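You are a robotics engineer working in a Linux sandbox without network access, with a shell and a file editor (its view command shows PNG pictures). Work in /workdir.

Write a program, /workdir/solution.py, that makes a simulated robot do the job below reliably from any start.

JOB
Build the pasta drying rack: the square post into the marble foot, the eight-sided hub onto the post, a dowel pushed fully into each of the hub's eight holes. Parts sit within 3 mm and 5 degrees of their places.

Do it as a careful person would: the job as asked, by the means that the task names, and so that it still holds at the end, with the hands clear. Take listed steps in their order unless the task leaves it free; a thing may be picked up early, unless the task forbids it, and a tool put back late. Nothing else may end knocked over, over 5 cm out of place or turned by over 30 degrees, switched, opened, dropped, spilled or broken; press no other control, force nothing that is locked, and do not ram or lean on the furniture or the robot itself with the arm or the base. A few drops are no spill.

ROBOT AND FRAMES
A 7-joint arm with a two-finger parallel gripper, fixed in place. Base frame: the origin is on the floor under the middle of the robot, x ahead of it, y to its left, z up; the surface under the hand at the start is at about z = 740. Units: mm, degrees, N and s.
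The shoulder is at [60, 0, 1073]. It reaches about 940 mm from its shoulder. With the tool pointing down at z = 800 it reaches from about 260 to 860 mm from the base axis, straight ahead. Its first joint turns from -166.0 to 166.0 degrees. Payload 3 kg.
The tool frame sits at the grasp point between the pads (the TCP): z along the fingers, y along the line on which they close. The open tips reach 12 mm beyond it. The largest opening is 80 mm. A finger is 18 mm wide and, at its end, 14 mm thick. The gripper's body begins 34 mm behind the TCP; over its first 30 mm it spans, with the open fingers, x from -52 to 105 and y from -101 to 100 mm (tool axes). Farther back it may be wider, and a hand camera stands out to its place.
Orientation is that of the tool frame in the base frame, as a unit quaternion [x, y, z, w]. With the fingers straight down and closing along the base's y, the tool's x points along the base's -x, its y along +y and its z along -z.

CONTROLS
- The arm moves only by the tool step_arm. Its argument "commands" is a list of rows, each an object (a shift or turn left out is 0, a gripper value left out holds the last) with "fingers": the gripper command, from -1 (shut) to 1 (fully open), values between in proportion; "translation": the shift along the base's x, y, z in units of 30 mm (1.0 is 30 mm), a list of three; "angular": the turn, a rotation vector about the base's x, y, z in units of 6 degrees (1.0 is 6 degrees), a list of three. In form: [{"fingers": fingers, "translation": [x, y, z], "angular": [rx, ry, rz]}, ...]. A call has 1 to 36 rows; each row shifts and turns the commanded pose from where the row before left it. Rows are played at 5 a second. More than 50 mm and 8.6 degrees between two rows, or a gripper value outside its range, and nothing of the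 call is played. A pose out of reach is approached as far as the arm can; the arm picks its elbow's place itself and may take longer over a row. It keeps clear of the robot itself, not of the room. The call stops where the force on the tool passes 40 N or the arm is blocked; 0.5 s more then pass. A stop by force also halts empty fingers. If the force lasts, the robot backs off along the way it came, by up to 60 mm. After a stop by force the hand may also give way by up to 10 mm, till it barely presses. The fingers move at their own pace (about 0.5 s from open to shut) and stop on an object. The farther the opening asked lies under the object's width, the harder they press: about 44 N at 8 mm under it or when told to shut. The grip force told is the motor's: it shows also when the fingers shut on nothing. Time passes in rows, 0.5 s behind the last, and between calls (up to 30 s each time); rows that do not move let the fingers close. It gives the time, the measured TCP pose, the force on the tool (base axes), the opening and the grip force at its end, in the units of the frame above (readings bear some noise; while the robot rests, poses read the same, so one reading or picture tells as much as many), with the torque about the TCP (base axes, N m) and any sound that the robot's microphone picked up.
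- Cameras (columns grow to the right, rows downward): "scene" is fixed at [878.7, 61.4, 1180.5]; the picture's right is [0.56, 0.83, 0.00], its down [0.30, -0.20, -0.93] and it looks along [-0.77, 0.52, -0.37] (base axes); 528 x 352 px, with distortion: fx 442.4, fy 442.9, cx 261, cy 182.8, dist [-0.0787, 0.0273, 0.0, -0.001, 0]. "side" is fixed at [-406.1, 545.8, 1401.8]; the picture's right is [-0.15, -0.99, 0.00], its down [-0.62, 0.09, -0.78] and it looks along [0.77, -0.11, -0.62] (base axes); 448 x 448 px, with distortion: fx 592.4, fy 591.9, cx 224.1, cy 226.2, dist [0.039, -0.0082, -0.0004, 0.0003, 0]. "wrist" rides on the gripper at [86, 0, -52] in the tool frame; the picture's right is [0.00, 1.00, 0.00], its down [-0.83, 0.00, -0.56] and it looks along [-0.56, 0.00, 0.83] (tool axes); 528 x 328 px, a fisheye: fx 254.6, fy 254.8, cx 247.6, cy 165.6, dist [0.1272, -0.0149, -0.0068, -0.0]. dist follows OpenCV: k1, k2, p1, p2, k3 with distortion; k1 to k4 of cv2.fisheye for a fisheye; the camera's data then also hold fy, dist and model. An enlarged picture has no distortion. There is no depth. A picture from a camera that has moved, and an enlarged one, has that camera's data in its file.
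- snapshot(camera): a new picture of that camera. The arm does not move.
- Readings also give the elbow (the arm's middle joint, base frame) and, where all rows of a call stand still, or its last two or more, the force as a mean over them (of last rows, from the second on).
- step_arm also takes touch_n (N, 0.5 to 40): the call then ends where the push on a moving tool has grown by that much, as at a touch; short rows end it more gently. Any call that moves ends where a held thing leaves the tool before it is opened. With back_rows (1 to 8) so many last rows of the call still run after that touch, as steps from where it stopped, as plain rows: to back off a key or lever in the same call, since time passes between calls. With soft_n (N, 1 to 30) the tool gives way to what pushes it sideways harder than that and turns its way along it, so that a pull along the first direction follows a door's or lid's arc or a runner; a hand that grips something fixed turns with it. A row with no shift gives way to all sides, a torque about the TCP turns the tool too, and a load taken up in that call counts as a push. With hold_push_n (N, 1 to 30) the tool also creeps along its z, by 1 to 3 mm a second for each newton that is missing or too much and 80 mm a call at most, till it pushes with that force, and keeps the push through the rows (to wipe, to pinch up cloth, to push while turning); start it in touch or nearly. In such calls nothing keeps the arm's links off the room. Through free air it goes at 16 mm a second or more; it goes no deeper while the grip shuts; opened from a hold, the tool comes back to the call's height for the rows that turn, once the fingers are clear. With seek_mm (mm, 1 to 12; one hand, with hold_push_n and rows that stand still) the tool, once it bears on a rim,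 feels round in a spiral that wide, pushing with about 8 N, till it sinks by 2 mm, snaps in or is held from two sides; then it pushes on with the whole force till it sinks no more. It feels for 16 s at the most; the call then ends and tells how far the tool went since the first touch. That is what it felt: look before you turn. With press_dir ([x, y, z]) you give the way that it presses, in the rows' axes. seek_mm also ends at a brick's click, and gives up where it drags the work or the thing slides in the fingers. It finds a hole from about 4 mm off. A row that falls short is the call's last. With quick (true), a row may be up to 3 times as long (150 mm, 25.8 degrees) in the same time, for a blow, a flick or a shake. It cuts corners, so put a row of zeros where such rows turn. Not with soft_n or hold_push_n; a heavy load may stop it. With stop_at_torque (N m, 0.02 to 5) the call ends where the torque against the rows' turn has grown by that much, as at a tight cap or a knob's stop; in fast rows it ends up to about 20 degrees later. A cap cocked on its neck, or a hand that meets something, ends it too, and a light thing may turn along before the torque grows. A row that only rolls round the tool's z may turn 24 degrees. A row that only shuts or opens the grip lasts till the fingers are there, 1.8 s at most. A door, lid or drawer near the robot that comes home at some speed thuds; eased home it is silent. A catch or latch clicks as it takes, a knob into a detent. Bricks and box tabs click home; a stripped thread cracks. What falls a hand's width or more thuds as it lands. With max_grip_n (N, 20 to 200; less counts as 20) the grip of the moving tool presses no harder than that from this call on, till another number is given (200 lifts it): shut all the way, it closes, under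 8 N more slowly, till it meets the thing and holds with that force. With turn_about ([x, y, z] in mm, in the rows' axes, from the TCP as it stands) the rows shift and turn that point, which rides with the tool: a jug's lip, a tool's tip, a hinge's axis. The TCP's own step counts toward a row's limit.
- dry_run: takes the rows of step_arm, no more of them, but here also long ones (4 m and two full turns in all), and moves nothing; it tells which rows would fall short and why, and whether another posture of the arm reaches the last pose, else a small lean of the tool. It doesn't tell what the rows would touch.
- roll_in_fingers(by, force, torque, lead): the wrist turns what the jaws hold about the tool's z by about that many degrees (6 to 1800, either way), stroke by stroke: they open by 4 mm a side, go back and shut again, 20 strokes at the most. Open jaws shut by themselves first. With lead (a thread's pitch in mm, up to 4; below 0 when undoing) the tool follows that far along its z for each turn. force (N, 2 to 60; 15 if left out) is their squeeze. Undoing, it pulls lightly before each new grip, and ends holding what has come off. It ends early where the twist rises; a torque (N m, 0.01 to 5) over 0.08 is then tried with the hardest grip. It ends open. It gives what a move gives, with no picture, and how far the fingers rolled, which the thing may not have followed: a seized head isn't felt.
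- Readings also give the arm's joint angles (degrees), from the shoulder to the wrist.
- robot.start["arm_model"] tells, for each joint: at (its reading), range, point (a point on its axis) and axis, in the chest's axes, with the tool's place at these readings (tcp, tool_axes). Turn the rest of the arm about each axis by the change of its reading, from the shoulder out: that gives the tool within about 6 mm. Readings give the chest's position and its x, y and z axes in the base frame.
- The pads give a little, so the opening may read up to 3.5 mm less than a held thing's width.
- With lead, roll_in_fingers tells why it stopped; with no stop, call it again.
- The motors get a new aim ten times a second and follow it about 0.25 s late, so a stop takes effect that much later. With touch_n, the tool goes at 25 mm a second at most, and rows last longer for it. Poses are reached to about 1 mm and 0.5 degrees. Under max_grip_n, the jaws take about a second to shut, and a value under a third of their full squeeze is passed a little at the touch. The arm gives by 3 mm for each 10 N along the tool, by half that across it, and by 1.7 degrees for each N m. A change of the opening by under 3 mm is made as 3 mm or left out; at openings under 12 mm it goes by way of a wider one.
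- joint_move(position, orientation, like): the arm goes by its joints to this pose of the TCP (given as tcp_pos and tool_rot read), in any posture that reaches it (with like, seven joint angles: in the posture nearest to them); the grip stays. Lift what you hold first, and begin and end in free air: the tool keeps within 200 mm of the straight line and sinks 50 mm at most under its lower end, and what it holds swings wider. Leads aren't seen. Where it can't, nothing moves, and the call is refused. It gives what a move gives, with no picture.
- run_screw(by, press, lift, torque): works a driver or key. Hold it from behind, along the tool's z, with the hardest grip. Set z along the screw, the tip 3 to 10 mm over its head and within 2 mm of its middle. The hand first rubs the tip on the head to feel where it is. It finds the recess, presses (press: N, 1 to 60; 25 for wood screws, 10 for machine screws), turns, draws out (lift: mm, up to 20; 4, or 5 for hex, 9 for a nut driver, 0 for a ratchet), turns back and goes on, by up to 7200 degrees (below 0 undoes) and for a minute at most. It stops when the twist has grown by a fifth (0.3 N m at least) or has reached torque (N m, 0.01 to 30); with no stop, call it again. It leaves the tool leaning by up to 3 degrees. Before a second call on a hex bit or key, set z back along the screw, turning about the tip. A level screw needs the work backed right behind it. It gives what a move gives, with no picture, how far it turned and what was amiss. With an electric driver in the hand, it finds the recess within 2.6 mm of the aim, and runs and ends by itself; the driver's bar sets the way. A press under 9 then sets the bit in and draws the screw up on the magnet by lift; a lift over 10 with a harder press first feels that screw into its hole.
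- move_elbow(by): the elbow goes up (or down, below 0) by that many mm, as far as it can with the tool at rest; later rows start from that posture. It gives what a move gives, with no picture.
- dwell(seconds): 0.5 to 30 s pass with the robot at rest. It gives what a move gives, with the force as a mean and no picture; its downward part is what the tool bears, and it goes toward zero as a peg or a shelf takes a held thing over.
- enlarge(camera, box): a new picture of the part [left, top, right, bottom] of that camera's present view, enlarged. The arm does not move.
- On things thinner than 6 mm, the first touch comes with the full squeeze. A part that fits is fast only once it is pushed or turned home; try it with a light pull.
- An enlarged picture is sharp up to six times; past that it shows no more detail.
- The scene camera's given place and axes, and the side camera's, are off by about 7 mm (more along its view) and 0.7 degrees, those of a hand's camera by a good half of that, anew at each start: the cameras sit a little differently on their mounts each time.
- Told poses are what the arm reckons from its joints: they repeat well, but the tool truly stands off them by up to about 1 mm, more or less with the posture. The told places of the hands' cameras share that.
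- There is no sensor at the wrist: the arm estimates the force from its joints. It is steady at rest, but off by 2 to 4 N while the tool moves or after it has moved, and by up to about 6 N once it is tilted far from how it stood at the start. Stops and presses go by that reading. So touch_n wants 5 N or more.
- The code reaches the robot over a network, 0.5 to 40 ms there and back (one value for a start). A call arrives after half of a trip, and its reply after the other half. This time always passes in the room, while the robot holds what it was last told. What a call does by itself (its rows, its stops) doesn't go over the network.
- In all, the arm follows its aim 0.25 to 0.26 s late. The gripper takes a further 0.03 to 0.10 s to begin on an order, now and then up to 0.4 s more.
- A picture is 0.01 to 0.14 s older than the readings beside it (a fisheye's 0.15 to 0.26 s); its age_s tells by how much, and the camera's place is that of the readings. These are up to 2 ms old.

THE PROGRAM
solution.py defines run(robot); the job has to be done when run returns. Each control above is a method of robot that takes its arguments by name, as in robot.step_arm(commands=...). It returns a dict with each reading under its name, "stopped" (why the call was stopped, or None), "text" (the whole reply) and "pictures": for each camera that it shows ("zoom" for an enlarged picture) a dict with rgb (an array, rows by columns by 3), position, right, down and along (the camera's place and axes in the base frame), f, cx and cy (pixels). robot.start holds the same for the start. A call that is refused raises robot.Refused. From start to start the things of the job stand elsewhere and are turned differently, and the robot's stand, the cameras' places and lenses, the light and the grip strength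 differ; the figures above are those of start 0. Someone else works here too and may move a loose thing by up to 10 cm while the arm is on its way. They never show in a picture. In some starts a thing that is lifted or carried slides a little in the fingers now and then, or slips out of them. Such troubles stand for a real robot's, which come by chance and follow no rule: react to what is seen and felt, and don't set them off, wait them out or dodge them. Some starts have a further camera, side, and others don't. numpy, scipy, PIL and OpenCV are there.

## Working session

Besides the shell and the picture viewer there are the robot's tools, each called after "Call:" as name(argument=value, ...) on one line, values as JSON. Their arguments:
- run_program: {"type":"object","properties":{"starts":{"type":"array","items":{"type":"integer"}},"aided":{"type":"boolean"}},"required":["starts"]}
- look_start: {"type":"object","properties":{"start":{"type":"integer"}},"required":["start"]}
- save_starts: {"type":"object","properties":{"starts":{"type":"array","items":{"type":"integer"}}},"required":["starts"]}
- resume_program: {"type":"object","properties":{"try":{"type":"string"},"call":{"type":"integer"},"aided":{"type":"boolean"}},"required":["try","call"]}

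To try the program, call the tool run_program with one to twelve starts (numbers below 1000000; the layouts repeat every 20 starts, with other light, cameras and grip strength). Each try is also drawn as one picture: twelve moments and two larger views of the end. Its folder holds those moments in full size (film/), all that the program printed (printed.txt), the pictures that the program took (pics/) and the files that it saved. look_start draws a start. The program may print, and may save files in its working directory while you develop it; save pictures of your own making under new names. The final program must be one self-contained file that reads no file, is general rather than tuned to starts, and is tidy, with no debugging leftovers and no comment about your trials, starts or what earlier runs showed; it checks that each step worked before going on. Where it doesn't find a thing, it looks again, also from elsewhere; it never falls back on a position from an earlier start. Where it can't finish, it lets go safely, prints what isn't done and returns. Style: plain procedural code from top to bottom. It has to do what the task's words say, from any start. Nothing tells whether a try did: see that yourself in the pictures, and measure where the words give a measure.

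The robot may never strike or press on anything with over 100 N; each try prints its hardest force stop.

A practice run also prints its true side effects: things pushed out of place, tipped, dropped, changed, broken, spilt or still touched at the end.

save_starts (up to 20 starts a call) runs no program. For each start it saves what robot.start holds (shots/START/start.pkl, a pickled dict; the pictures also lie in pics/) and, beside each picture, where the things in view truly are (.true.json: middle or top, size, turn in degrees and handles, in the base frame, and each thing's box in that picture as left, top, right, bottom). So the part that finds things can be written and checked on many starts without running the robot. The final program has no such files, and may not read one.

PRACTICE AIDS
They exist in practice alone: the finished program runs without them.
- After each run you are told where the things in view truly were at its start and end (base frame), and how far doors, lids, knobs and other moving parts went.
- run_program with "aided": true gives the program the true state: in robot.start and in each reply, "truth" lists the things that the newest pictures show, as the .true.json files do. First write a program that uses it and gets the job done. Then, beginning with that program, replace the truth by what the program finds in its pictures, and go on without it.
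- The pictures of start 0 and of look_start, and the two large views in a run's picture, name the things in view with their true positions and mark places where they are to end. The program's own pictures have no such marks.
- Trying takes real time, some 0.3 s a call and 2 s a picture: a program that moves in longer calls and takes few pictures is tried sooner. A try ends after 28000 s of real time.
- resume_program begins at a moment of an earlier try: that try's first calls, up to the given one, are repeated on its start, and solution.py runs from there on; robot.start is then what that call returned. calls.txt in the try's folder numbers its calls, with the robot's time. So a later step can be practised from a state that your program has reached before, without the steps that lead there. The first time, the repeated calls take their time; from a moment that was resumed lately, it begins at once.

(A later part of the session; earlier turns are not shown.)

```bash
cd /workdir; cat src/30_vision.py
```

```text
# ---------------------------------------------------------------- pictures

def make_view(picture):
    """A picture with its camera's data."""
    told = pose(picture["position"], np.column_stack([picture["right"], picture["down"], picture["along"]]))
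    rgb = picture["rgb"].astype(np.float32)
    return SimpleNamespace(
        told=told, camera=told, rgb=rgb, smooth=cv2.GaussianBlur(rgb, (0, 0), 0.9),
        focal=np.array([picture["f"], picture.get("fy", picture["f"])]),
        centre=np.array([picture["cx"], picture["cy"]]), size=np.array(rgb.shape[1::-1]),
        model=picture.get("model"), dist=picture.get("dist"), tcp=told, boxes=[], beads=np.zeros((0, 4)))


def screened(view, beads):
    """The view, with these beads known to stand in the way."""
    if view is not None:
        view.beads = np.vstack([view.beads, beads])
    return view


def project(view, points):
    c = (np.asarray(points, float) - view.camera[:3, 3]) @ view.camera[:3, :3]
    if view.model == "fisheye":
        k = view.dist
        r = np.maximum(np.linalg.norm(c[..., :2], axis=-1, keepdims=True), 1e-9)
        t = np.minimum(np.arctan2(r, c[..., 2:]), 1.45)
        flat = c[..., :2] / r * t * (1 + t ** 2 * (k[0] + t ** 2 * (k[1] + t ** 2 * (k[2] + t ** 2 * k[3]))))
    else:
        flat = c[..., :2] / np.maximum(c[..., 2:], 1e-3)
    return flat * view.focal + view.centre


def in_picture(view, pixels, margin=3):
    return ((pixels > margin) & (pixels < view.size - 1 - margin)).all(-1)


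def sample(image, pixels):
    pixels = np.clip(pixels, -1e4, 1e4).astype(np.float32)
    return cv2.remap(image, pixels[..., 0], pixels[..., 1], cv2.INTER_LINEAR, borderMode=cv2.BORDER_REPLICATE)


def past_beads(eye, points, beads):
    """Which points the eye sees past the beads."""
    length = np.linalg.norm(points - eye, axis=1, keepdims=True)
    middles = beads[:, :3] - eye
    along = (points - eye) / length @ middles.T
    return ~(((middles ** 2).sum(1) - along ** 2 < beads[:, 3] ** 2) & (along > 0) & (along < length)).any(1)


def unblocked(view, points):
    """Which points the camera sees past the fingers and what they hold."""
    free = past_beads(view.camera[:3, 3], points, view.beads)
    eye = place(inverse(view.tcp), view.camera[:3, 3])
    rays = place(inverse(view.tcp), points) - eye
    for box in view.boxes:
        shares = (box - eye)[:, None] / np.where(abs(rays) < 1e-9, 1e-9, rays)
        free &= shares.min(0).max(1) > np.minimum(shares.max(0).min(1), 1)
    return free


# ---------------------------------------------------------------- the parts' edges

def line_edge(a, b, count):
    points = np.linspace(a, b, count + 2)[1:-1]
    return points, np.tile(unit(np.subtract(b, a)), (count, 1))


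def polygon_edge(sides, half, z, count):
    """Points, tangents and outward normals of a level regular polygon."""
    normals = np.repeat([heading(360 * i / sides) for i in range(sides)], count, 0)
    tangents = np.cross(Z, normals)
    along = np.tile(np.linspace(-0.8, 0.8, count), sides)[:, None] * half * np.tan(np.pi / sides)
    return normals * half + tangents * along + Z * z, tangents, normals


def circle_edge(middle, u, v, radius, count):
    a = np.arange(count)[:, None] * 2 * np.pi / count
    normals = np.cos(a) * u + np.sin(a) * v
    return middle + radius * normals, np.cos(a) * v - np.sin(a) * u, normals


def facing(eye, edge):
    """The cosine under which the eye sees the face at each point of an edge."""
    return (unit(eye - edge[0]) * edge[2]).sum(1)


def pick(edge, chosen):
    return edge[0][chosen], edge[1][chosen]


def join(edges):
    return np.vstack([e[0] for e in edges]), np.vstack([e[1] for e in edges])


def foot_edges(eye):
    top = polygon_edge(4, COLLAR_HALF - 0.25, COLLAR_TOP, 10)
    base = polygon_edge(4, COLLAR_HALF - 0.25, MARBLE_TOP, 5)
    rim = circle_edge(Z * (MARBLE_TOP - 1.0), X, Y, FOOT_RADIUS - 0.6, 48)
    return join([polygon_edge(4, SOCKET_HALF, COLLAR_TOP, 14), pick(top, facing(eye, top) < -0.05),
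                 pick(base, facing(eye, base) > 0.15), pick(rim, facing(eye, rim) < -0.2)])


def hub_edges(eye):
    top = polygon_edge(8, HUB_HALF - 0.1, HUB_TOP - 0.1, 10)
    under = polygon_edge(8, HUB_HALF - 0.1, HUB_UNDERSIDE + 0.3, 6)
    knob = np.array([[0, 0, z, KNOB_RADIUS + 3] for z in (HUB_TOP + 2, HUB_TOP + 10, KNOB_TOP - 8)])
    side = facing(eye, top)
    edges = [pick(top, ((side < -0.03) | (side > 0.25)) & past_beads(eye, top[0], knob)),
             pick(under, facing(eye, under) > 0.15), circle_edge(Z * KNOB_TOP, X, Y, KNOB_RADIUS - 3.0, 20)]
    for k in range(8):
        out = heading(45 * k)
        middle = out * HUB_HALF + Z * HOLE_HEIGHT
        if unit(eye - middle) @ out > 0.3:
            edges.append(circle_edge(middle, np.cross(Z, out), Z, HOLE_RADIUS, 14))
    return join(edges)


def collar_edges(eye):
    """The outline of the square collar under the hub, as far as it shows beneath the octagon."""
    bottom = polygon_edge(4, COLLAR_HALF, 0.0, 14)
    edges = [pick(bottom, facing(eye, bottom) > 0.1)]
    for k in range(4):
        if (eye @ heading(90 * k) > COLLAR_HALF) != (eye @ heading(90 * k + 90) > COLLAR_HALF):
            corner = heading(90 * k + 45) * COLLAR_HALF * np.sqrt(2)
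            edges.append(line_edge(corner, corner + Z * HUB_UNDERSIDE, 14))
    points, tangents = join(edges)
    crossing = points + (eye - points) * (HUB_UNDERSIDE - points[:, 2:]) / (eye[2] - points[:, 2:])
    return pick((points, tangents), np.linalg.norm(crossing[:, :2], axis=1) > 1.1 * HUB_HALF)


def post_edges(eye):
    """The outline of the post, whose edges are rounded."""
    half = np.array([POST_HALF, POST_HALF, POST_LENGTH / 2])
    edges = []
    for i, j, k, count, rounding in ((0, 1, 2, 80, 1.2), (0, 2, 1, 12, 3.0), (1, 2, 0, 12, 3.0)):
        for si, sj in ((1, 1), (1, -1), (-1, 1), (-1, -1)):
            if (si * eye[i] > half[i]) != (sj * eye[j] > half[j]):
                corner = np.zeros(3)
                corner[[i, j]] = si * (half[i] - rounding), sj * (half[j] - rounding)
                along = np.eye(3)[k]
                out = unit(np.cross(along, eye - corner))
                corner = corner + out * rounding * np.sign(out @ corner)
                edges.append(line_edge(corner - along * (half[k] - 2), corner + along * (half[k] - 2), count))
    return join(edges)


def lying_post_edges(eye):
    """The post with its x up. Its side lies in shadow, so the top face's edge shows better than the lower one."""
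    edge = post_edges(eye)
    lower = (edge[0][:, 0] < 0) & (abs(edge[1][:, 2]) > 0.5)
    if not lower.any():
        return edge
    upper, half = np.array([1, np.sign(eye[1]), 0]) * (POST_HALF - 0.5), Z * (POST_LENGTH / 2 - 2)
    kept = (abs(eye[1]) > 0.3 * eye[0]) & (np.arange(len(lower)) % 2 == 0)
    return join([line_edge(upper - half, upper + half, 80), pick(edge, ~lower | kept)])


def stand_edges(eye):
    """The foot's edges that show past the post standing in it, and the lower part of that post."""
    post = in_socket(np.eye(4))
    points, tangents = post_edges(place(inverse(post), eye))
    sides, foot = (place(post, points), tangents @ post[:3, :3].T), foot_edges(eye)
    return join([pick(foot, past_beads(eye, foot[0], beads_at(POST, post))),
                 pick(sides, abs(sides[0][:, 2] - COLLAR_TOP - 35) < 30)])


def dowel_edges(eye):
    """The outline of a dowel, whose ends are chamfered."""
    chamfer = 1.5
    half = DOWEL_LENGTH / 2
    toward, across = level(eye), np.cross(Z, level(eye))
    lean = min(DOWEL_RADIUS / np.hypot(eye[0], eye[1]), 0.9)
    edges = []
    for s in (1, -1):
        side = DOWEL_RADIUS * (lean * toward + s * np.sqrt(1 - lean ** 2) * across)
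        edges.append(line_edge(side - Z * (half - 2), side + Z * (half - 2), 80))
        height = s * eye[2] - half
        inset = 0 if abs(height) < np.hypot(eye[0], eye[1]) else chamfer
        rim = circle_edge(Z * s * (half - inset), toward, across, DOWEL_RADIUS - chamfer + inset, 40)
        edges.append(pick(rim, rim[2] @ toward * np.sign(height) < -0.3))
    return join(edges)


def spoke_edges(eye):
    """The outline of a dowel as far as it stands out of the hub."""
    edge = dowel_edges(eye)
    return pick(edge, edge[0][:, 2] > 2 * HOLE_DEPTH - DOWEL_LENGTH / 2)


def end_edges(model):
    """Of a bar's edges, those that run across it."""
    def edges(eye):
        edge = model(eye)
        return pick(edge, abs(edge[1][:, 2]) < 0.5)
    return edges


# ---------------------------------------------------------------- fitting edges

def expected_edges(view, model, T):
    """The model's edge points that the view should show: in the base frame, in pixels, and their normals."""
    eye = view.camera[:3, 3]
    points, tangents = model(place(inverse(T), eye))
    points, tangents = place(T, points), tangents @ T[:3, :3].T
    pixels = project(view, points)
    shown = in_picture(view, pixels) & unblocked(view, points)
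    normals = unit(project(view, points + 0.1 * tangents) - pixels)[:, ::-1] * [1, -1]
    return points[shown], pixels[shown], normals[shown]


def match_edges(view, model, T, reach):
    """Looks for the strongest edge within reach (mm) of each expected edge point."""
    points, pixels, normals = expected_edges(view, model, T)
    if len(points) == 0:
        return None
    scale = view.focal[0] / np.linalg.norm(points - view.camera[:3, 3], axis=1)
    span = np.maximum(reach * scale, 2.0)[:, None]
    steps = np.arange(-np.ceil(span.max()) - 1, np.ceil(span.max()) + 1.1, 0.5)
    line = pixels[:, None] + normals[:, None] * steps[:, None]
    sideways = (normals[:, ::-1] * [1, -1])[:, None]
    profile = sum(sample(view.smooth, line + k * sideways) for k in (-1.5, 0, 1.5)) / 3
    slope = np.linalg.norm(profile[:, 2:] - profile[:, :-2], axis=2)
    steps = steps[1:-1]
    peaks = (slope[:, 1:-1] >= slope[:, :-2]) & (slope[:, 1:-1] > slope[:, 2:]) & (abs(steps[1:-1]) <= span)
    weight = np.sqrt(slope[:, 1:-1]) * peaks * np.exp(-0.5 * (steps[1:-1] / span) ** 2)
    best = weight.argmax(1) + 1
    a, b, c = (slope[np.arange(len(points)), best + k] for k in (-1, 0, 1))
    offset = steps[best] + 0.5 * np.clip(0.5 * (a - c) / np.minimum(a - 2 * b + c, -1e-6), -1, 1)
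    found = (weight.max(1) > 0) & (b > 3.0)
    return SimpleNamespace(view=view, points=points, normals=normals, scale=scale, offset=offset, found=found,
                           pixels=pixels + offset[:, None] * normals)


def fit(views, model, start, shift_sd, turn_sd, reaches=(3.0, 2.0, 1.2, 0.7, 0.5), pivot=(0, 0, 0)):
    """The pose near start at which the model's edges lie on the pictures' edges, and the share that do.

    shift_sd and turn_sd tell how far it may differ from start along and about the part's own axes.
    """
    sd = np.r_[np.broadcast_to(shift_sd, 3), np.broadcast_to(turn_sd, 3)].astype(float)
    pivot = np.array(pivot, float)

    def moved(x):
        return start @ pose(x[:3] + pivot, turn(x[3:])) @ pose(-pivot)

    x = np.zeros(6)
    for reach in reaches:
        matches = [m for m in (match_edges(v, model, moved(x), reach) for v in views) if m]
        if sum(m.found.sum() for m in matches) < 12:
            return start, 0.0
        local = [place(inverse(moved(x)), m.points[m.found]) for m in matches]
        noise = np.concatenate([np.maximum(0.35, 0.2 * reach * m.scale[m.found]) for m in matches])

        def misses(x):
            T = moved(x)
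            return np.concatenate([((project(m.view, place(T, p)) - m.pixels[m.found]) * m.normals[m.found]).sum(1)
                                   for m, p in zip(matches, local)]) / noise

        for _ in range(4):
            r = misses(x)
            J = np.column_stack([(misses(x + 0.01 * e) - r) / 0.01 for e in np.eye(6)])
            w = 0.1 / (1 + (r / 2) ** 2) ** 2
            x = x - np.linalg.solve(J.T @ (J * w[:, None]) + np.diag(sd ** -2), J.T @ (w * r) + x / sd ** 2)
    return moved(x), agreement(views, model, moved(x), 0.3 * len(views))


def agreement(views, model, T, tolerance=0.3, fewest=30):
    """The share of the expected edge points that have an edge within the tolerance (mm, or 0.7 pixels)."""
    matches = [m for m in (match_edges(v, model, T, 3 * tolerance) for v in views) if m]
    hits = sum((m.found & (abs(m.offset) < np.maximum(0.7, tolerance * m.scale))).sum() for m in matches)
    return hits / max(sum(len(m.points) for m in matches), fewest)


def level_grid(reach, step):
    ticks = np.arange(-reach, reach + 0.1, step)
    return np.array([(a, b, 0) for a in ticks for b in ticks])


def edge_field(view, T, step):
    """Which way and how much the picture's colour changes, blurred to suit a search round T by steps (mm)."""
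    blur = max(0.9, 0.6 * step * view.focal[0] / apart(T, view.camera))
    soft = cv2.GaussianBlur(np.sqrt(view.rgb + 10), (0, 0), blur)
    dx, dy = (cv2.Sobel(soft, -1, *d, scale=blur / 8) for d in ((1, 0), (0, 1)))
    return np.dstack([(dx * dx).sum(2), (dx * dy).sum(2), (dy * dy).sum(2)])


def edge_scores(view, field, points, normals, shifts):
    """For each shift of the points, how clearly the picture has edges there with these normals (0 to 1)."""
    if len(points) < 4:
        return np.zeros(len(shifts))
    pixels = project(view, points + shifts[:, None])
    g, (nx, ny) = sample(field, pixels), normals.T
    across = g[..., 0] * nx ** 2 + 2 * g[..., 1] * nx * ny + g[..., 2] * ny ** 2
    total = g[..., 0] + g[..., 2] + 1e-9
    clear = (across / total) ** 4 * np.sqrt(total / (total + 0.3)) * in_picture(view, pixels, 1)
    return clear.sum(1) / max(len(points), 15)


def best_shift(view, model, guesses, shifts, step):
    """Tries each guessed pose with each shift. Gives the one whose edges match the picture best."""
    field = edge_field(view, guesses[0], step)
    best, best_score = guesses[0], 0.0
    for T in guesses:
        points, _, normals = expected_edges(view, model, T)
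        scores = edge_scores(view, field, points[::2], normals[::2], shifts)
        if scores.max() > best_score:
            best, best_score = shifted(T, shifts[scores.argmax()]), scores.max()
    return best


def slide_to_ends(views, part, T, slides):
    """Slides a bar along its length to where its ends show best and its sides stop."""
    along = T[:3, 2]
    shifts, scores = slides[:, None] * along, -0.1 * abs(slides) / abs(slides).max()
    for view in views:
        field = edge_field(view, T, 1.0)
        points, _, normals = expected_edges(view, end_edges(part.edges), T)
        scores = scores + edge_scores(view, field, points, normals, shifts)
        points, _, normals = expected_edges(view, part.edges, T)
        z = (points - T[:3, 3]) @ along
        last = abs(abs(z) - part.length / 2 + 11) < 8
        beyond = points[last] + np.sign(z[last, None]) * along * 22
        scores = scores + 0.5 * (edge_scores(view, field, points[last], normals[last], shifts)
                                 - edge_scores(view, field, beyond, normals[last], shifts))
    return shifted(T, shifts[scores.argmax()])


def roughness(view, part, T):
    """The share of a bar's length on which its colour changes in steps, unlike smooth wood's."""
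    points = np.linspace(*ends(T, part.length - 16), int(part.length / 2))
    points = points + unit(view.camera[:3, 3] - points) * part.width / 2
    pixels = project(view, points)
    shown = in_picture(view, pixels) & unblocked(view, points)
    shade = np.log(sample(view.smooth, pixels[None])[0].mean(1) + 15)
    steps = abs(np.diff(shade))[shown[1:] & shown[:-1]]
    return (steps > 0.1).sum() / max(len(steps), 10)


# ---------------------------------------------------------------- spotting parts

MAP_STEP = 2.0


def top_map(view, middle, radius, z):
    """The picture laid onto the level plane at height z: its colours, where they are known, and the points."""
    ticks = np.arange(-radius, radius + 0.1, MAP_STEP)
    gx, gy = np.meshgrid(middle[0] + ticks, middle[1] + ticks)
    points = np.dstack([gx, gy, np.full_like(gx, z)])
    pixels = project(view, points)
    known = in_picture(view, pixels, 1)
    known[known] = unblocked(view, points[known])
    return sample(view.smooth, pixels), known, points


def strongest(score, count, spacing):
    """The cells of the highest separate peaks."""
    score = score.astype(np.float32)
    cells = []
    for _ in range(count):
        row, column = np.unravel_index(score.argmax(), score.shape)
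        if score[row, column] <= 0:
            break
        cells.append((row, column))
        cv2.circle(score, (int(column), int(row)), int(spacing / MAP_STEP), 0, -1)
    return cells


def find_blocks(view, part, middle, radius, floor):
    """Poses of the brown blobs that look like the foot or the hub, the likeliest first."""
    size, height, period = (HUB_HALF, HUB_TOP, 45) if part is HUB else (COLLAR_HALF, 45.0, 90)
    colours, known, points = top_map(view, middle, radius, floor + height)
    red, green, blue = np.log(colours + 12).transpose(2, 0, 1)
    brown = (np.clip(np.minimum(red - green, 2 * (green - blue)), 0, 0.45) * known).astype(np.float32)
    blobs = (cv2.GaussianBlur(brown, (0, 0), 0.6 * size / MAP_STEP)
             - cv2.GaussianBlur(brown, (0, 0), 1.5 * size / MAP_STEP))
    found = []
    for cell in strongest(blobs - 0.03, 5, 60):
        guesses = [upright(np.r_[points[cell][:2], floor], yaw) for yaw in np.arange(0, period, 7.5)]
        T = best_shift(view, part.edges, guesses, level_grid(15, 2.5), 2.5)
        found.append(fit([view], part.edges, T, (10, 10, 6), (0.5, 0.5, 8)))
    return [T for T, quality in sorted(found, key=lambda item: -item[1]) if quality > 0.45]


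def find_bars(view, middle, radius, z, length, width, count):
    """Poses of level, light wooden bars of about this size, the clearest first."""
    colours, known, points = top_map(view, middle, radius, z)
    if known.sum() < 100:
        return []
    wood = ((colours[..., 0] - colours[..., 2]) / np.median(colours[known].mean(1))).astype(np.float32)
    side = wood.shape[0]
    flank, cells = int(round((0.75 * width + 5) / MAP_STEP)), int(length / MAP_STEP) | 1
    best, best_angle = np.zeros_like(wood), np.zeros_like(wood)
    for angle in np.arange(0, 180, 2.5):
        M = cv2.getRotationMatrix2D(((side - 1) / 2, (side - 1) / 2), angle, 1)
        valid = cv2.warpAffine(known.astype(np.float32), M, (side, side))
        patch = cv2.blur(cv2.warpAffine(wood, M, (side, side)), (3, max(1, int(width / 4)) | 1))
        ridge = patch - np.maximum(np.roll(patch, flank, 0), np.roll(patch, -flank, 0))
        ridge = valid * np.tanh(np.maximum(ridge, 0) / 0.25)
        beyond = cv2.blur(ridge, (7, 1))
        beyond = np.roll(beyond, cells // 2 + 5, 1) + np.roll(beyond, -(cells // 2 + 5), 1)
        score = cv2.blur(ridge, (cells, 1), borderType=cv2.BORDER_CONSTANT) - 0.2 * beyond
        score = cv2.warpAffine(score, M, (side, side), flags=cv2.INTER_LINEAR | cv2.WARP_INVERSE_MAP)
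        best_angle[score > best] = angle
        best = np.maximum(best, score)
    bars = []
    while len(bars) < count and best.max() > 0.4:
        cell = np.unravel_index(best.argmax(), best.shape)
        bars.append(pose(points[cell], axes(heading(best_angle[cell]), Z)))
        parallel = abs(wrap(best_angle - best_angle[cell], 180)) < 20
        best[(distance_to_segment(points, *ends(bars[-1], 1.3 * length)) < width) & parallel] = 0
    return bars
```

```bash
cd /workdir; cat src/35_room.py src/40_find.py src/45_grip.py
```

```text
# ---------------------------------------------------------------- keeping clear

def bead_ring(count, radius, z, size, first=0.0):
    return [[*(heading(first + 360 * i / count) * radius + Z * z), size] for i in range(count)]


def bead_row(length, size, count):
    return [[0, 0, z, size] for z in np.linspace(size - length / 2, length / 2 - size, count)]


# Each part with its edges, how far a fit may shift and turn it as it lies, the share of its edges that must be
# seen, the beads (middle and radius) that stand for its body, and the fingers' opening on it and round it.
FOOT = SimpleNamespace(
    name="foot", edges=foot_edges, shift_sd=(5, 5, 3), turn_sd=(0.3, 0.3, 5), least=0.72,
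    beads=np.array(bead_ring(40, 75, 24.5, 6) + bead_ring(12, 50, 14, 16) + bead_ring(4, 21, 49, 8, 45)))
STAND = SimpleNamespace(
    name="foot with the post", edges=stand_edges, shift_sd=(5, 5, 3), turn_sd=(0.3, 0.3, 5), least=0.62,
    beads=FOOT.beads)
POST = SimpleNamespace(
    name="post", edges=lying_post_edges, shift_sd=(1, 5, 5), turn_sd=(3, 0.3, 0.5), least=0.62,
    beads=np.array(bead_row(POST_LENGTH + 12, 16, 28)), length=POST_LENGTH, width=2 * POST_HALF, opening=40.0)
HUB = SimpleNamespace(
    name="hub", edges=hub_edges, shift_sd=(5, 5, 3), turn_sd=(1, 1, 4), least=0.68,
    beads=np.array(bead_ring(16, 31, 40, 13) + bead_ring(4, 18, 9, 12, 45) + bead_ring(8, 9, 74, 4)
                   + [[0, 0, 22, 26], [0, 0, 52, 14], [0, 0, 64, 14]]), width=2 * KNOB_RADIUS, opening=46.0)
DOWEL = SimpleNamespace(
    name="dowel", edges=dowel_edges, shift_sd=(3, 4, 4), turn_sd=(3, 0.5, 0.01), least=0.72,
    beads=np.array(bead_row(DOWEL_LENGTH + 4, DOWEL_RADIUS, 32)), length=DOWEL_LENGTH, width=2 * DOWEL_RADIUS,
    opening=20.0)
SPOKE = SimpleNamespace(edges=spoke_edges, length=DOWEL_LENGTH)


def beads_at(part, T):
    return np.column_stack([place(T, part.beads[:, :3]), part.beads[:, 3]])


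def beads_of(things):
    return np.vstack([[[0, 0, 0, 0]]] + [beads_at(part, T) for part, T in things])


def spokes(scene):
    """The dowels in the hub."""
    return [(DOWEL, scene.hub @ T) for T in scene.filled.values()]


def obstacles(scene, but=None):
    """The beads of all known things, but for any that has the given pose."""
    things = [(FOOT, scene.foot), (POST, scene.post), (HUB, scene.hub)] + [(DOWEL, T) for T in scene.loose]
    return beads_of([(part, T) for part, T in things + spokes(scene)
                     if T is not None and (but is None or apart(T, but) > 1)])


def hand_clearance(T, opening, load, beads, table):
    """The least distance from the hand, and what it holds, to the beads and the table."""
    boxes = np.concatenate([HAND + [[-2], [2]], finger_boxes(opening)])
    local = place(inverse(T), beads[:, :3])[:, None]
    outside = np.linalg.norm(np.maximum(np.maximum(boxes[:, 0] - local, local - boxes[:, 1]), 0), axis=2)
    gap = min((outside - beads[:, 3:]).min(), (boxes * T[2, :3]).min(1).sum(1).min() + T[2, 3] - table)
    if load:
        held = beads_at(load.part, T @ load.held)
        gap = min(gap, (np.linalg.norm(held[:, None, :3] - beads[:, :3], axis=2) - held[:, 3:] - beads[:, 3]).min())
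    return gap


def arm_clearance(arm, joints, beads, table):
    """The least distance from the wrist and the forearm to the beads, or to small things on the table."""
    T, points, directions = chain(arm, joints)
    elbow, wrist, forearm, bulge = points[3], points[5], directions[4], points[5] + 82 * directions[5]
    links = [(place(T, -Z * 140), place(T, -Z * 225), 58), (place(T, -Z * WRIST_BEHIND), wrist, 62),
             (wrist, bulge, 66), (bulge, wrist - 210 * forearm, 58), (wrist - 200 * forearm, elbow, 70)]
    return min(min((distance_to_segment(beads[:, :3], a, b) - beads[:, 3]).min(), min(a[2], b[2]) - table - 30) - size
               for a, b, size in links)


def rehearse(arm, scene, path, joints, opening, load, but=None):
    """Follows the path in thought. Gives the least clearance on it and the joint angles at its end."""
    beads, least = obstacles(scene, but), np.inf
    for T in path:
        joints = solve(arm, T, joints)
        if joints is None or abs(joints[2]) > 50:
            return -np.inf, None
        least = min(least, hand_clearance(T, opening, load, beads, scene.table),
                    arm_clearance(arm, joints, beads, scene.table) - 4)
    return least, joints


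def best_posture(arm, scene, path, opening, load=None, but=None):
    """The joint angles from which the path is best followed, or None, and their merit (up to about 30)."""
    best, best_merit = None, -np.inf
    stretch = min(stretch_left(arm, T) for T in path)
    for joints in postures(arm, path[0]) if stretch > 1 else []:
        gap, last = rehearse(arm, scene, path, joints, opening, load, but)
        if gap > 0:
            room = min(joint_room(arm, joints), joint_room(arm, last), stretch)
            merit = min(room, 20) - 0.3 * abs(joints[2]) + 0.3 * min(gap, 30)
            if merit > best_merit:
                best, best_merit = joints, merit
    return best, best_merit


def way_up(arm, scene, T, joints, opening, load, inward=None):
    """The corners of a way from the pose up into the free air, the joint angles there, and its clearance.

    Nothing is known of what stands beyond the parts, so from far out the way leads toward the robot first.
    The hub and the dowels go straight up instead, and keep away from the table's edge. On the way the last
    joint turns away from its stop.
    """
    small = load is not None and load.part is not POST
    roll = np.clip(joints[6], *(arm.range[6] + [28, -35])) - joints[6]
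    drift = np.clip(distance_out(arm, T) - (620 if small else 520), 0, 200)
    drift = drift * (toward_robot(arm, T) if inward is None else inward)
    away = np.zeros(3) if scene.foot is None else level(T[:3, 3] - scene.foot[:3, 3])
    height = max(scene.table + FREE_HEIGHT - T[2, 3], 0)
    best = [], None, -np.inf
    for aside in (0, 40, 80, 120):
        for climb, share in ((100, 0),) * small + ((80, 1), (20, 1), (120, 1), (height, 0)):
            corner = shifted(T, share * drift + aside * away + Z * min(climb, height))
            corner = corner @ upright((0, 0, 0), roll * share * np.linalg.norm(drift) / 200)
            top = shifted(T, drift + aside * away + Z * height) @ upright((0, 0, 0), roll)
            gap, last = rehearse(arm, scene, straight(T, corner, 25) + straight(corner, top, 25), joints, opening, load)
            if gap > best[2] + 2:
                best = [corner, top], last, gap
            if gap > 10:
                return best
    return best


def rise(arm, scene, inward=None):
    """Takes the hand up into the free air, feeling its way where there is little room."""
    corners, _, gap = way_up(arm, scene, arm.aim, arm.joints, arm.opening, arm.load, inward)
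    for T in corners or [shifted(arm.aim, Z * max(scene.table + FREE_HEIGHT - arm.aim[2, 3], 0))]:
        if apart(T, arm.aim) > 1:
            move(arm, T, 30 if gap > 5 else 5, **({} if gap > 5 else {"touch_n": 10}))


def travel(arm, scene, T, joints, inward=None):
    """Takes the hand to the pose: straight if it is near and the way is clear, else over everything."""
    if apart(arm.aim, T) < 220 and np.linalg.norm(difference(arm.aim, T)[1]) < 75:
        gap, last = rehearse(arm, scene, straight(arm.aim, T, 25), arm.joints, arm.opening, arm.load)
        if gap > 10 and abs(last - joints).max() < 25:
            return move(arm, T)
    corners, high_joints, gap = way_up(arm, scene, T, joints, arm.opening, arm.load, inward)
    if gap < 0:
        raise NoWay("there is no clear way")
    rise(arm, scene)
    jump(arm, corners[1], high_joints)
    if apart(corners[0], arm.aim) > 5:
        move(arm, corners[0])
    move(arm, T, 20)


def visit(arm, scene, choices):
    """Takes the hand to the first of these poses that it can reach with room to spare. Tells whether it did."""
    for T in choices:
        if apart(T, arm.aim) < 5 and np.linalg.norm(difference(arm.aim, T)[1]) < 3:
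            return True
        joints, merit = best_posture(arm, scene, [T], arm.opening, arm.load)
        if merit > 15 and way_up(arm, scene, T, joints, arm.opening, arm.load)[2] > 8:
            with suppress(NoWay):
                travel(arm, scene, T, joints)
                return True
    return False


# ---------------------------------------------------------------- finding and measuring

def fit_bar(views, part, T, shift_sd, turn_sd, slides, pivot=(0, 0, 0)):
    """Fits a post or dowel. Gives its pose, the share of its edges seen, and whether an end was made out.

    Only by an end that was made out is it slid along its length, and only within the range of slides.
    """
    fixed = np.broadcast_to(shift_sd, 3) * [1, 1, 0.005]
    T, _ = fit(views, part.edges, T, fixed, turn_sd, (3.0, 3.0, 2.0, 1.0), pivot)
    slid = slide_to_ends(views, part, T, np.arange(slides[0], slides[1] + 0.1, 1.0))
    slid, quality = fit(views, part.edges, slid, shift_sd, turn_sd, (1.5, 1.0, 0.7, 0.5), pivot)
    if max(agreement([view], end_edges(part.edges), slid, 0.6, 10) for view in views) > 0.45:
        return slid, quality, True
    return *fit(views, part.edges, T, fixed, turn_sd, (0.7, 0.5), pivot), False


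def fit_lying_bar(view, part, guess, slack):
    """Like fit_bar, for a bar that lies within slack (mm) of the guess. Only smooth wood counts."""
    guesses = [turned(guess, Z * angle, guess[:3, 3]) for angle in 0.8 * np.arange(4 - slack, slack - 3)]
    T = best_shift(view, part.edges, guesses, np.arange(-slack, slack + 0.1)[:, None] * level(guess[:3, 1]), 1.0)
    T, quality, end_seen = fit_bar([view], part, T, part.shift_sd, part.turn_sd, (-24, 24))
    return T, quality * (roughness(view, part, T) < 0.2), end_seen


def locate(view, part, guess, slack):
    """The part's pose, within slack (mm) of the guess, or None if the picture doesn't show it there."""
    if view is None:
        return None
    if part is POST or part is DOWEL:
        T, quality, end_seen = fit_lying_bar(view, part, guess, slack)
        quality *= end_seen
    else:
        guesses = [turned(guess, Z * angle, guess[:3, 3]) for angle in (0, -2, 2)]
        T = best_shift(view, part.edges, guesses, level_grid(slack, 1.5), 1.5)
        T, quality = fit([view], part.edges, T, part.shift_sd, part.turn_sd)
    return T if quality > part.least else None


def view_of(arm, part, T, border):
    return close_view(arm, beads_at(part, T)[:, :3], part.beads[:, 3].min() + border)


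def measure(arm, part, guess, behind=()):
    """Measures a part that should be in view at the guessed pose, maybe partly behind other things."""
    T = locate(screened(view_of(arm, part, guess, 20), beads_of(behind)), part, guess, 12)
    if T is None:
        raise Trouble(f"the {part.name} isn't where it was")
    return T


def along_ray(first, second, part, T, spot, pitches):
    """Settles what a first view of a bar leaves open, its distance and its pitch, by a second view."""
    ray = unit(spot - first.camera[:3, 3])
    guesses = [turned(T, unit(np.cross(ray, T[:3, 2])) * pitch, spot) for pitch in pitches]
    return best_shift(second, part.edges, guesses, np.arange(-21, 21.1, 1.5)[:, None] * ray, 1.0)


def lookouts(arm, scene, spot, floor):
    """Takes the hand to one high place after another, first over the spot, and yields where it looks."""
    side = azimuth(spot - arm.points[0])
    reach = np.clip(np.linalg.norm((spot - arm.points[0])[:2]), 480, 740)
    height = max(scene.table + FREE_HEIGHT + 100 - floor, 440)
    for swing, nearer in ((0, 0), (-18, 0), (18, 0), (0, 170), (-40, 60), (40, 60)):
        middle = np.r_[arm.points[0, :2], floor] + heading(side + swing) * (reach - nearer)
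        choices = [looking_at(arm, middle, hanging(side + swing + camera_side, tilt), height, 10)
                   for camera_side, tilt in ((0, -25), (-30, -25), (0, -35), (0, -45), (-90, -25), (180, -15))]
        if visit(arm, scene, choices):
            yield middle


def likely_poses(view, part, middle, floor, last_seen, found):
    """Yields where a part may be: what looks like it, where it was, and for a dowel close beside those found."""
    if part is POST:
        yield from find_bars(view, middle, 450, floor + POST_HALF, POST_LENGTH, POST.width, 5)
    elif part is DOWEL:
        yield from find_bars(view, middle, 450, floor + DOWEL_ON_REST, DOWEL_LENGTH, DOWEL.width, 16)
    else:
        yield from find_blocks(view, part, middle, 450, floor)
    yield from (T for T in last_seen if T is not None)
    yield from (T @ pose(Y * side) for T in found for side in (16, -16))


def search(arm, scene, part, spot, floor, count=1, last_seen=()):
    """Looks for so many parts of a kind on a level floor, near the spot first. Gives the poses of those found."""
    def worth_a_look(T):
        all_points = part.edges(place(inverse(T), view.camera[:3, 3]))[0]
        return (all(ends_apart(T, other) > 10 for other in found)
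                and 2 * len(expected_edges(view, part.edges, T)[0]) > len(all_points))

    found = []
    for middle in lookouts(arm, scene, spot, floor):
        view = wide_view(arm)
        for guess in filter(worth_a_look, likely_poses(view, part, middle, floor, last_seen, found)):
            T = locate(view_of(arm, part, guess, 30), part, guess, 9)
            if T is not None and part is DOWEL:
                ray = T[:3, 3] - view.camera[:3, 3]
                T = shifted(T, ray * (guess[2, 3] - T[2, 3]) / ray[2])
            if T is not None and worth_a_look(T):
                found.append(T)
            if len(found) == count:
                return found
    return found


def find(arm, scene, part, spot, last_seen=None):
    found = search(arm, scene, part, spot, scene.table, 1, [last_seen])
    if not found:
        raise Trouble(f"the {part.name} is nowhere to be seen")
    return found[0]


def solve_mount(views, foot):
    """The mount's error and the foot's pose that best explain all views, and the worst view's misfit (mm)."""
    error = inverse(views[0].told) @ views[0].camera
    x = np.r_[error[:3, 3], rotvec(error[:3, :3]), foot[:3, 3], azimuth(foot[:3, 0]), np.zeros(3 * len(views))]
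    matches = [match_edges(view, foot_edges, view.foot, 0.5) for view in views]
    local = [place(inverse(m.view.foot), m.points[m.found]) for m in matches]

    def misses(x):
        parts = [x[:3] / [4, 4, 8], x[3:6] / 0.6, [(x[8] - TABLE) / 3], x[10:] / 0.15]
        for k, (m, points) in enumerate(zip(matches, local)):
            m.view.camera = m.view.told @ pose(x[:3], turn(x[3:6]))
            pixels = project(m.view, place(upright(x[6:9] + x[10 + 3 * k:13 + 3 * k], x[9]), points))
            parts.append(np.arcsinh(((pixels - m.pixels[m.found]) * m.normals[m.found]).sum(1)))
        return np.concatenate(parts)

    x = least_squares(misses, x, max_nfev=40).x
    return pose(x[:3], turn(x[3:6])), upright(x[6:9], x[9]), np.linalg.norm(x[10:].reshape(-1, 3), axis=1).max()


def calibrate(arm, scene):
    """Learns how the hand camera sits on its mount, by looking at the foot from several sides."""
    inward = azimuth(toward_robot(arm, scene.foot))
    views = []
    for side, tilt, roll, distance, raised in ((180, -20, 0, 300, 12), (180, -20, 0, 170, 0), (120, -5, 0, 175, -8),
                                               (60, -15, -15, 170, 10), (0, 22, 0, 200, 0), (-50, 0, 15, 170, 10),
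                                               (0, 0, 0, 180, 0), (0, 0, 0, 330, 0)):
        T = looking_at(arm, place(scene.foot, Z * 50), hanging(inward + side, tilt, roll), distance, raised)
        if visit(arm, scene, [T]):
            view = view_of(arm, FOOT, scene.foot, 15)
            view.foot = locate(view, FOOT, scene.foot, 15)
            if view.foot is not None:
                views.append(view)
                scene.foot = view.foot
    if len(views) < 5:
        raise Trouble("the foot can't be seen from enough sides")
    mount_error, foot, misfit = solve_mount(views, scene.foot)
    if misfit > 2.0:
        raise Trouble("the views of the foot don't agree")
    arm.mount_error, arm.calibrated, scene.foot, scene.table = mount_error, True, foot, foot[2, 3]


# ---------------------------------------------------------------- gripping

HOVER = 36.0


def bar_in_hand(pitch, offset, depth):
    """A bar between the pads, so deep beyond the TCP, with its z pitched from the tool's x toward the tool's z."""
    along = turn(-Y * pitch) @ X
    return pose(Z * depth + along * offset, axes(along, -Z))


def bar_grip(arm, bar, sign, lean, held):
    """A grip on a lying bar, with the hand leaning toward the robot, and the low way to it from that side."""
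    inward = level(np.cross(bar[:3, 2], Z))
    inward *= 1 if inward @ toward_robot(arm, bar) > 0 else -1
    grip = pose(bar[:3, 3], axes(sign * bar[:3, 2], Z + inward * np.tan(np.radians(lean)))) @ inverse(held)
    path = [shifted(backed(grip, HOVER), inward * 80 + Z * 35), backed(grip, HOVER), grip]
    return SimpleNamespace(bar=bar, held=held, grip=grip, inward=inward, path=path, joints=None)


def can_follow(arm, scene, part, plan):
    """Whether the arm can get to a grip on a bar. Notes the posture for it in the plan."""
    plan.joints, plan.merit = best_posture(arm, scene, plan.path, part.opening, but=plan.bar)
    return plan.joints is not None and way_up(
        arm, scene, plan.path[0], plan.joints, part.opening, None, plan.inward)[2] > 4


def close_in(arm, scene, part, plan):
    """Brings the hand over a bar, and measures the bar from two places on the way."""
    set_fingers(arm, part.opening)
    travel(arm, scene, plan.path[0], plan.joints, plan.inward)
    first = view_of(arm, part, plan.bar, 20)
    T, quality, end_seen = fit_lying_bar(first, part, plan.bar, 9)
    if quality < part.least:
        T, quality, end_seen = fit_lying_bar(first, part, plan.bar, 24)
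    if quality > 0.4:
        move(arm, plan.path[1], 5, touch_n=9)
        second = view_of(arm, part, T, 16)
        T = along_ray(first, second, part, T, T[:3, 3], sorted(range(-21, 22, 3), key=abs))
        T, quality, end_seen = fit_bar([first, second], part, T, 4, (3, 3, part.turn_sd[2]), (-24, 24))
    if quality < part.least or not end_seen:
        raise Trouble(f"the {part.name} isn't where it was")
    return T


def grasp(arm, part, grip, held):
    """Goes down onto a part, shuts the fingers and checks the grip. held is its pose in the tool frame."""
    move(arm, backed(grip, HOVER), 12)
    steer(arm, [backed(grip, HOVER - 3), backed(grip, HOVER - 6)])
    touched = glide(arm, arm.aim @ pose(Z * (HOVER - 6)), 4, touch_n=8)
    if touched and apart(arm.tcp, grip) > 4:
        move(arm, backed(arm.aim, HOVER), 8)
        raise Trouble(f"the hand met something on its way to the {part.name}")
    set_fingers(arm, 0)
    if not -2.5 < arm.opening - part.width < 1.2:
        set_fingers(arm, part.opening)
        move(arm, backed(arm.aim, HOVER), 8)
        raise Trouble(f"the fingers didn't get hold of the {part.name}")
    miss = inverse(arm.tcp) @ grip
    held = pose(miss[:3, 3] * [1, 0, 1], turn(rotvec(miss[:3, :3]) * Y)) @ held
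    arm.load = SimpleNamespace(part=part, held=held, roll=0.0, taken_at=arm.tcp, failures=0)


def load_views(arm, groups, border):
    """An enlarged picture of each group of points on what the hand holds."""
    views = [close_view(arm, place(arm.tcp @ arm.load.held, points), border) for points in groups]
    views = [from_hand(arm, view, arm.tcp) for view in views if view is not None]
    if not views:
        raise Trouble(f"the {arm.load.part.name} can't be seen in the hand")
    for view in views:
        view.beads = view.beads[:0]
    return views


def update_load(arm, T, quality):
    if quality < 0.5:
        raise Trouble(f"the {arm.load.part.name} can't be made out in the hand")
    arm.load.held = inverse(arm.tcp) @ T


def look_at_held_bar(arm):
    """Measures how a bar lies between the pads, which leave it free to slide and swing in their plane."""
    part = arm.load.part
    for _ in range(3):
        before, gripped = arm.tcp @ arm.load.held, Z * inverse(arm.load.held)[2, 3]
        views = load_views(arm, [np.linspace(gripped, end[:3], 12) for end in part.beads[[0, -1]]], part.width / 2 + 6)
        fits = []
        for swing in (0, 3, -3, 6, -6, 10, -10):
            T = turned(before, arm.tcp[:3, 1] * swing, place(before, gripped))
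            fits.append(fit_bar(views, part, T, (4, 0.5, 4), (0.5, 4, part.turn_sd[2]), (-15, 15), gripped))
            if fits[-1][1] > 0.88:
                break
        T, quality, _ = max(fits, key=lambda result: result[1] + 0.05 * result[2])
        update_load(arm, T, quality)
        if angle_between(before[:3, 2], T[:3, 2]) < 2.5:
            break


def seat(arm, home, depth, look):
    """Lowers the held part into a square fit of this depth and presses it home. Tells whether it went in.

    Where the part meets the rim, it is twisted under a light push till it sinks. If it doesn't, it is lifted,
    measured again by look, and tried a little to the side.
    """
    def hand_at(gap, twist=0.0):
        aimed = turned(shifted(home, home[:3, :3] @ offset + Z * (depth + gap)), Z * twist, home[:3, 3])
        return aimed @ inverse(arm.load.held)

    def sunk():
        return depth - (arm.tcp @ arm.load.held - home)[2, 3]

    twists = np.copysign(1.5, arm.load.roll) * np.r_[-1, -2, -1:max(2, abs(arm.load.roll) / 1.5) + 1]
    for offset in sorted(level_grid(5, 2.5), key=np.linalg.norm)[:13]:
        look(arm)
        move(arm, hand_at(13), 5)
        steer(arm, [hand_at(10), hand_at(7), hand_at(4)])
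        free = arm.force[2]
        glide(arm, shifted(arm.aim, -Z * (depth + 6)), 2.5, touch_n=12)
        entered = min(sunk(), 3) + 4
        for twist in twists:
            if sunk() < entered:
                press_down(arm, free + 8, 3, hand_at(0, twist))
        if sunk() >= entered:
            press_down(arm, free + 15, 20)
            if sunk() > 0.6 * depth:
                ease_off(arm, free)
                return True
        glide(arm, shifted(arm.aim, Z * (sunk() + 16)), 3)
    return False


def put_back(arm, scene):
    """Lays what the hand holds down where it was taken from."""
    spot, part = arm.load.taken_at, arm.load.part
    joints, _ = best_posture(arm, scene, [shifted(spot, Z * 40)], arm.opening)
    if joints is None:
        raise Trouble("there is no way back")
    travel(arm, scene, shifted(spot, Z * 40), joints)
    glide(arm, spot, 3, touch_n=6)
    set_fingers(arm, part.opening)
    move(arm, backed(arm.aim, HOVER), 10)
```

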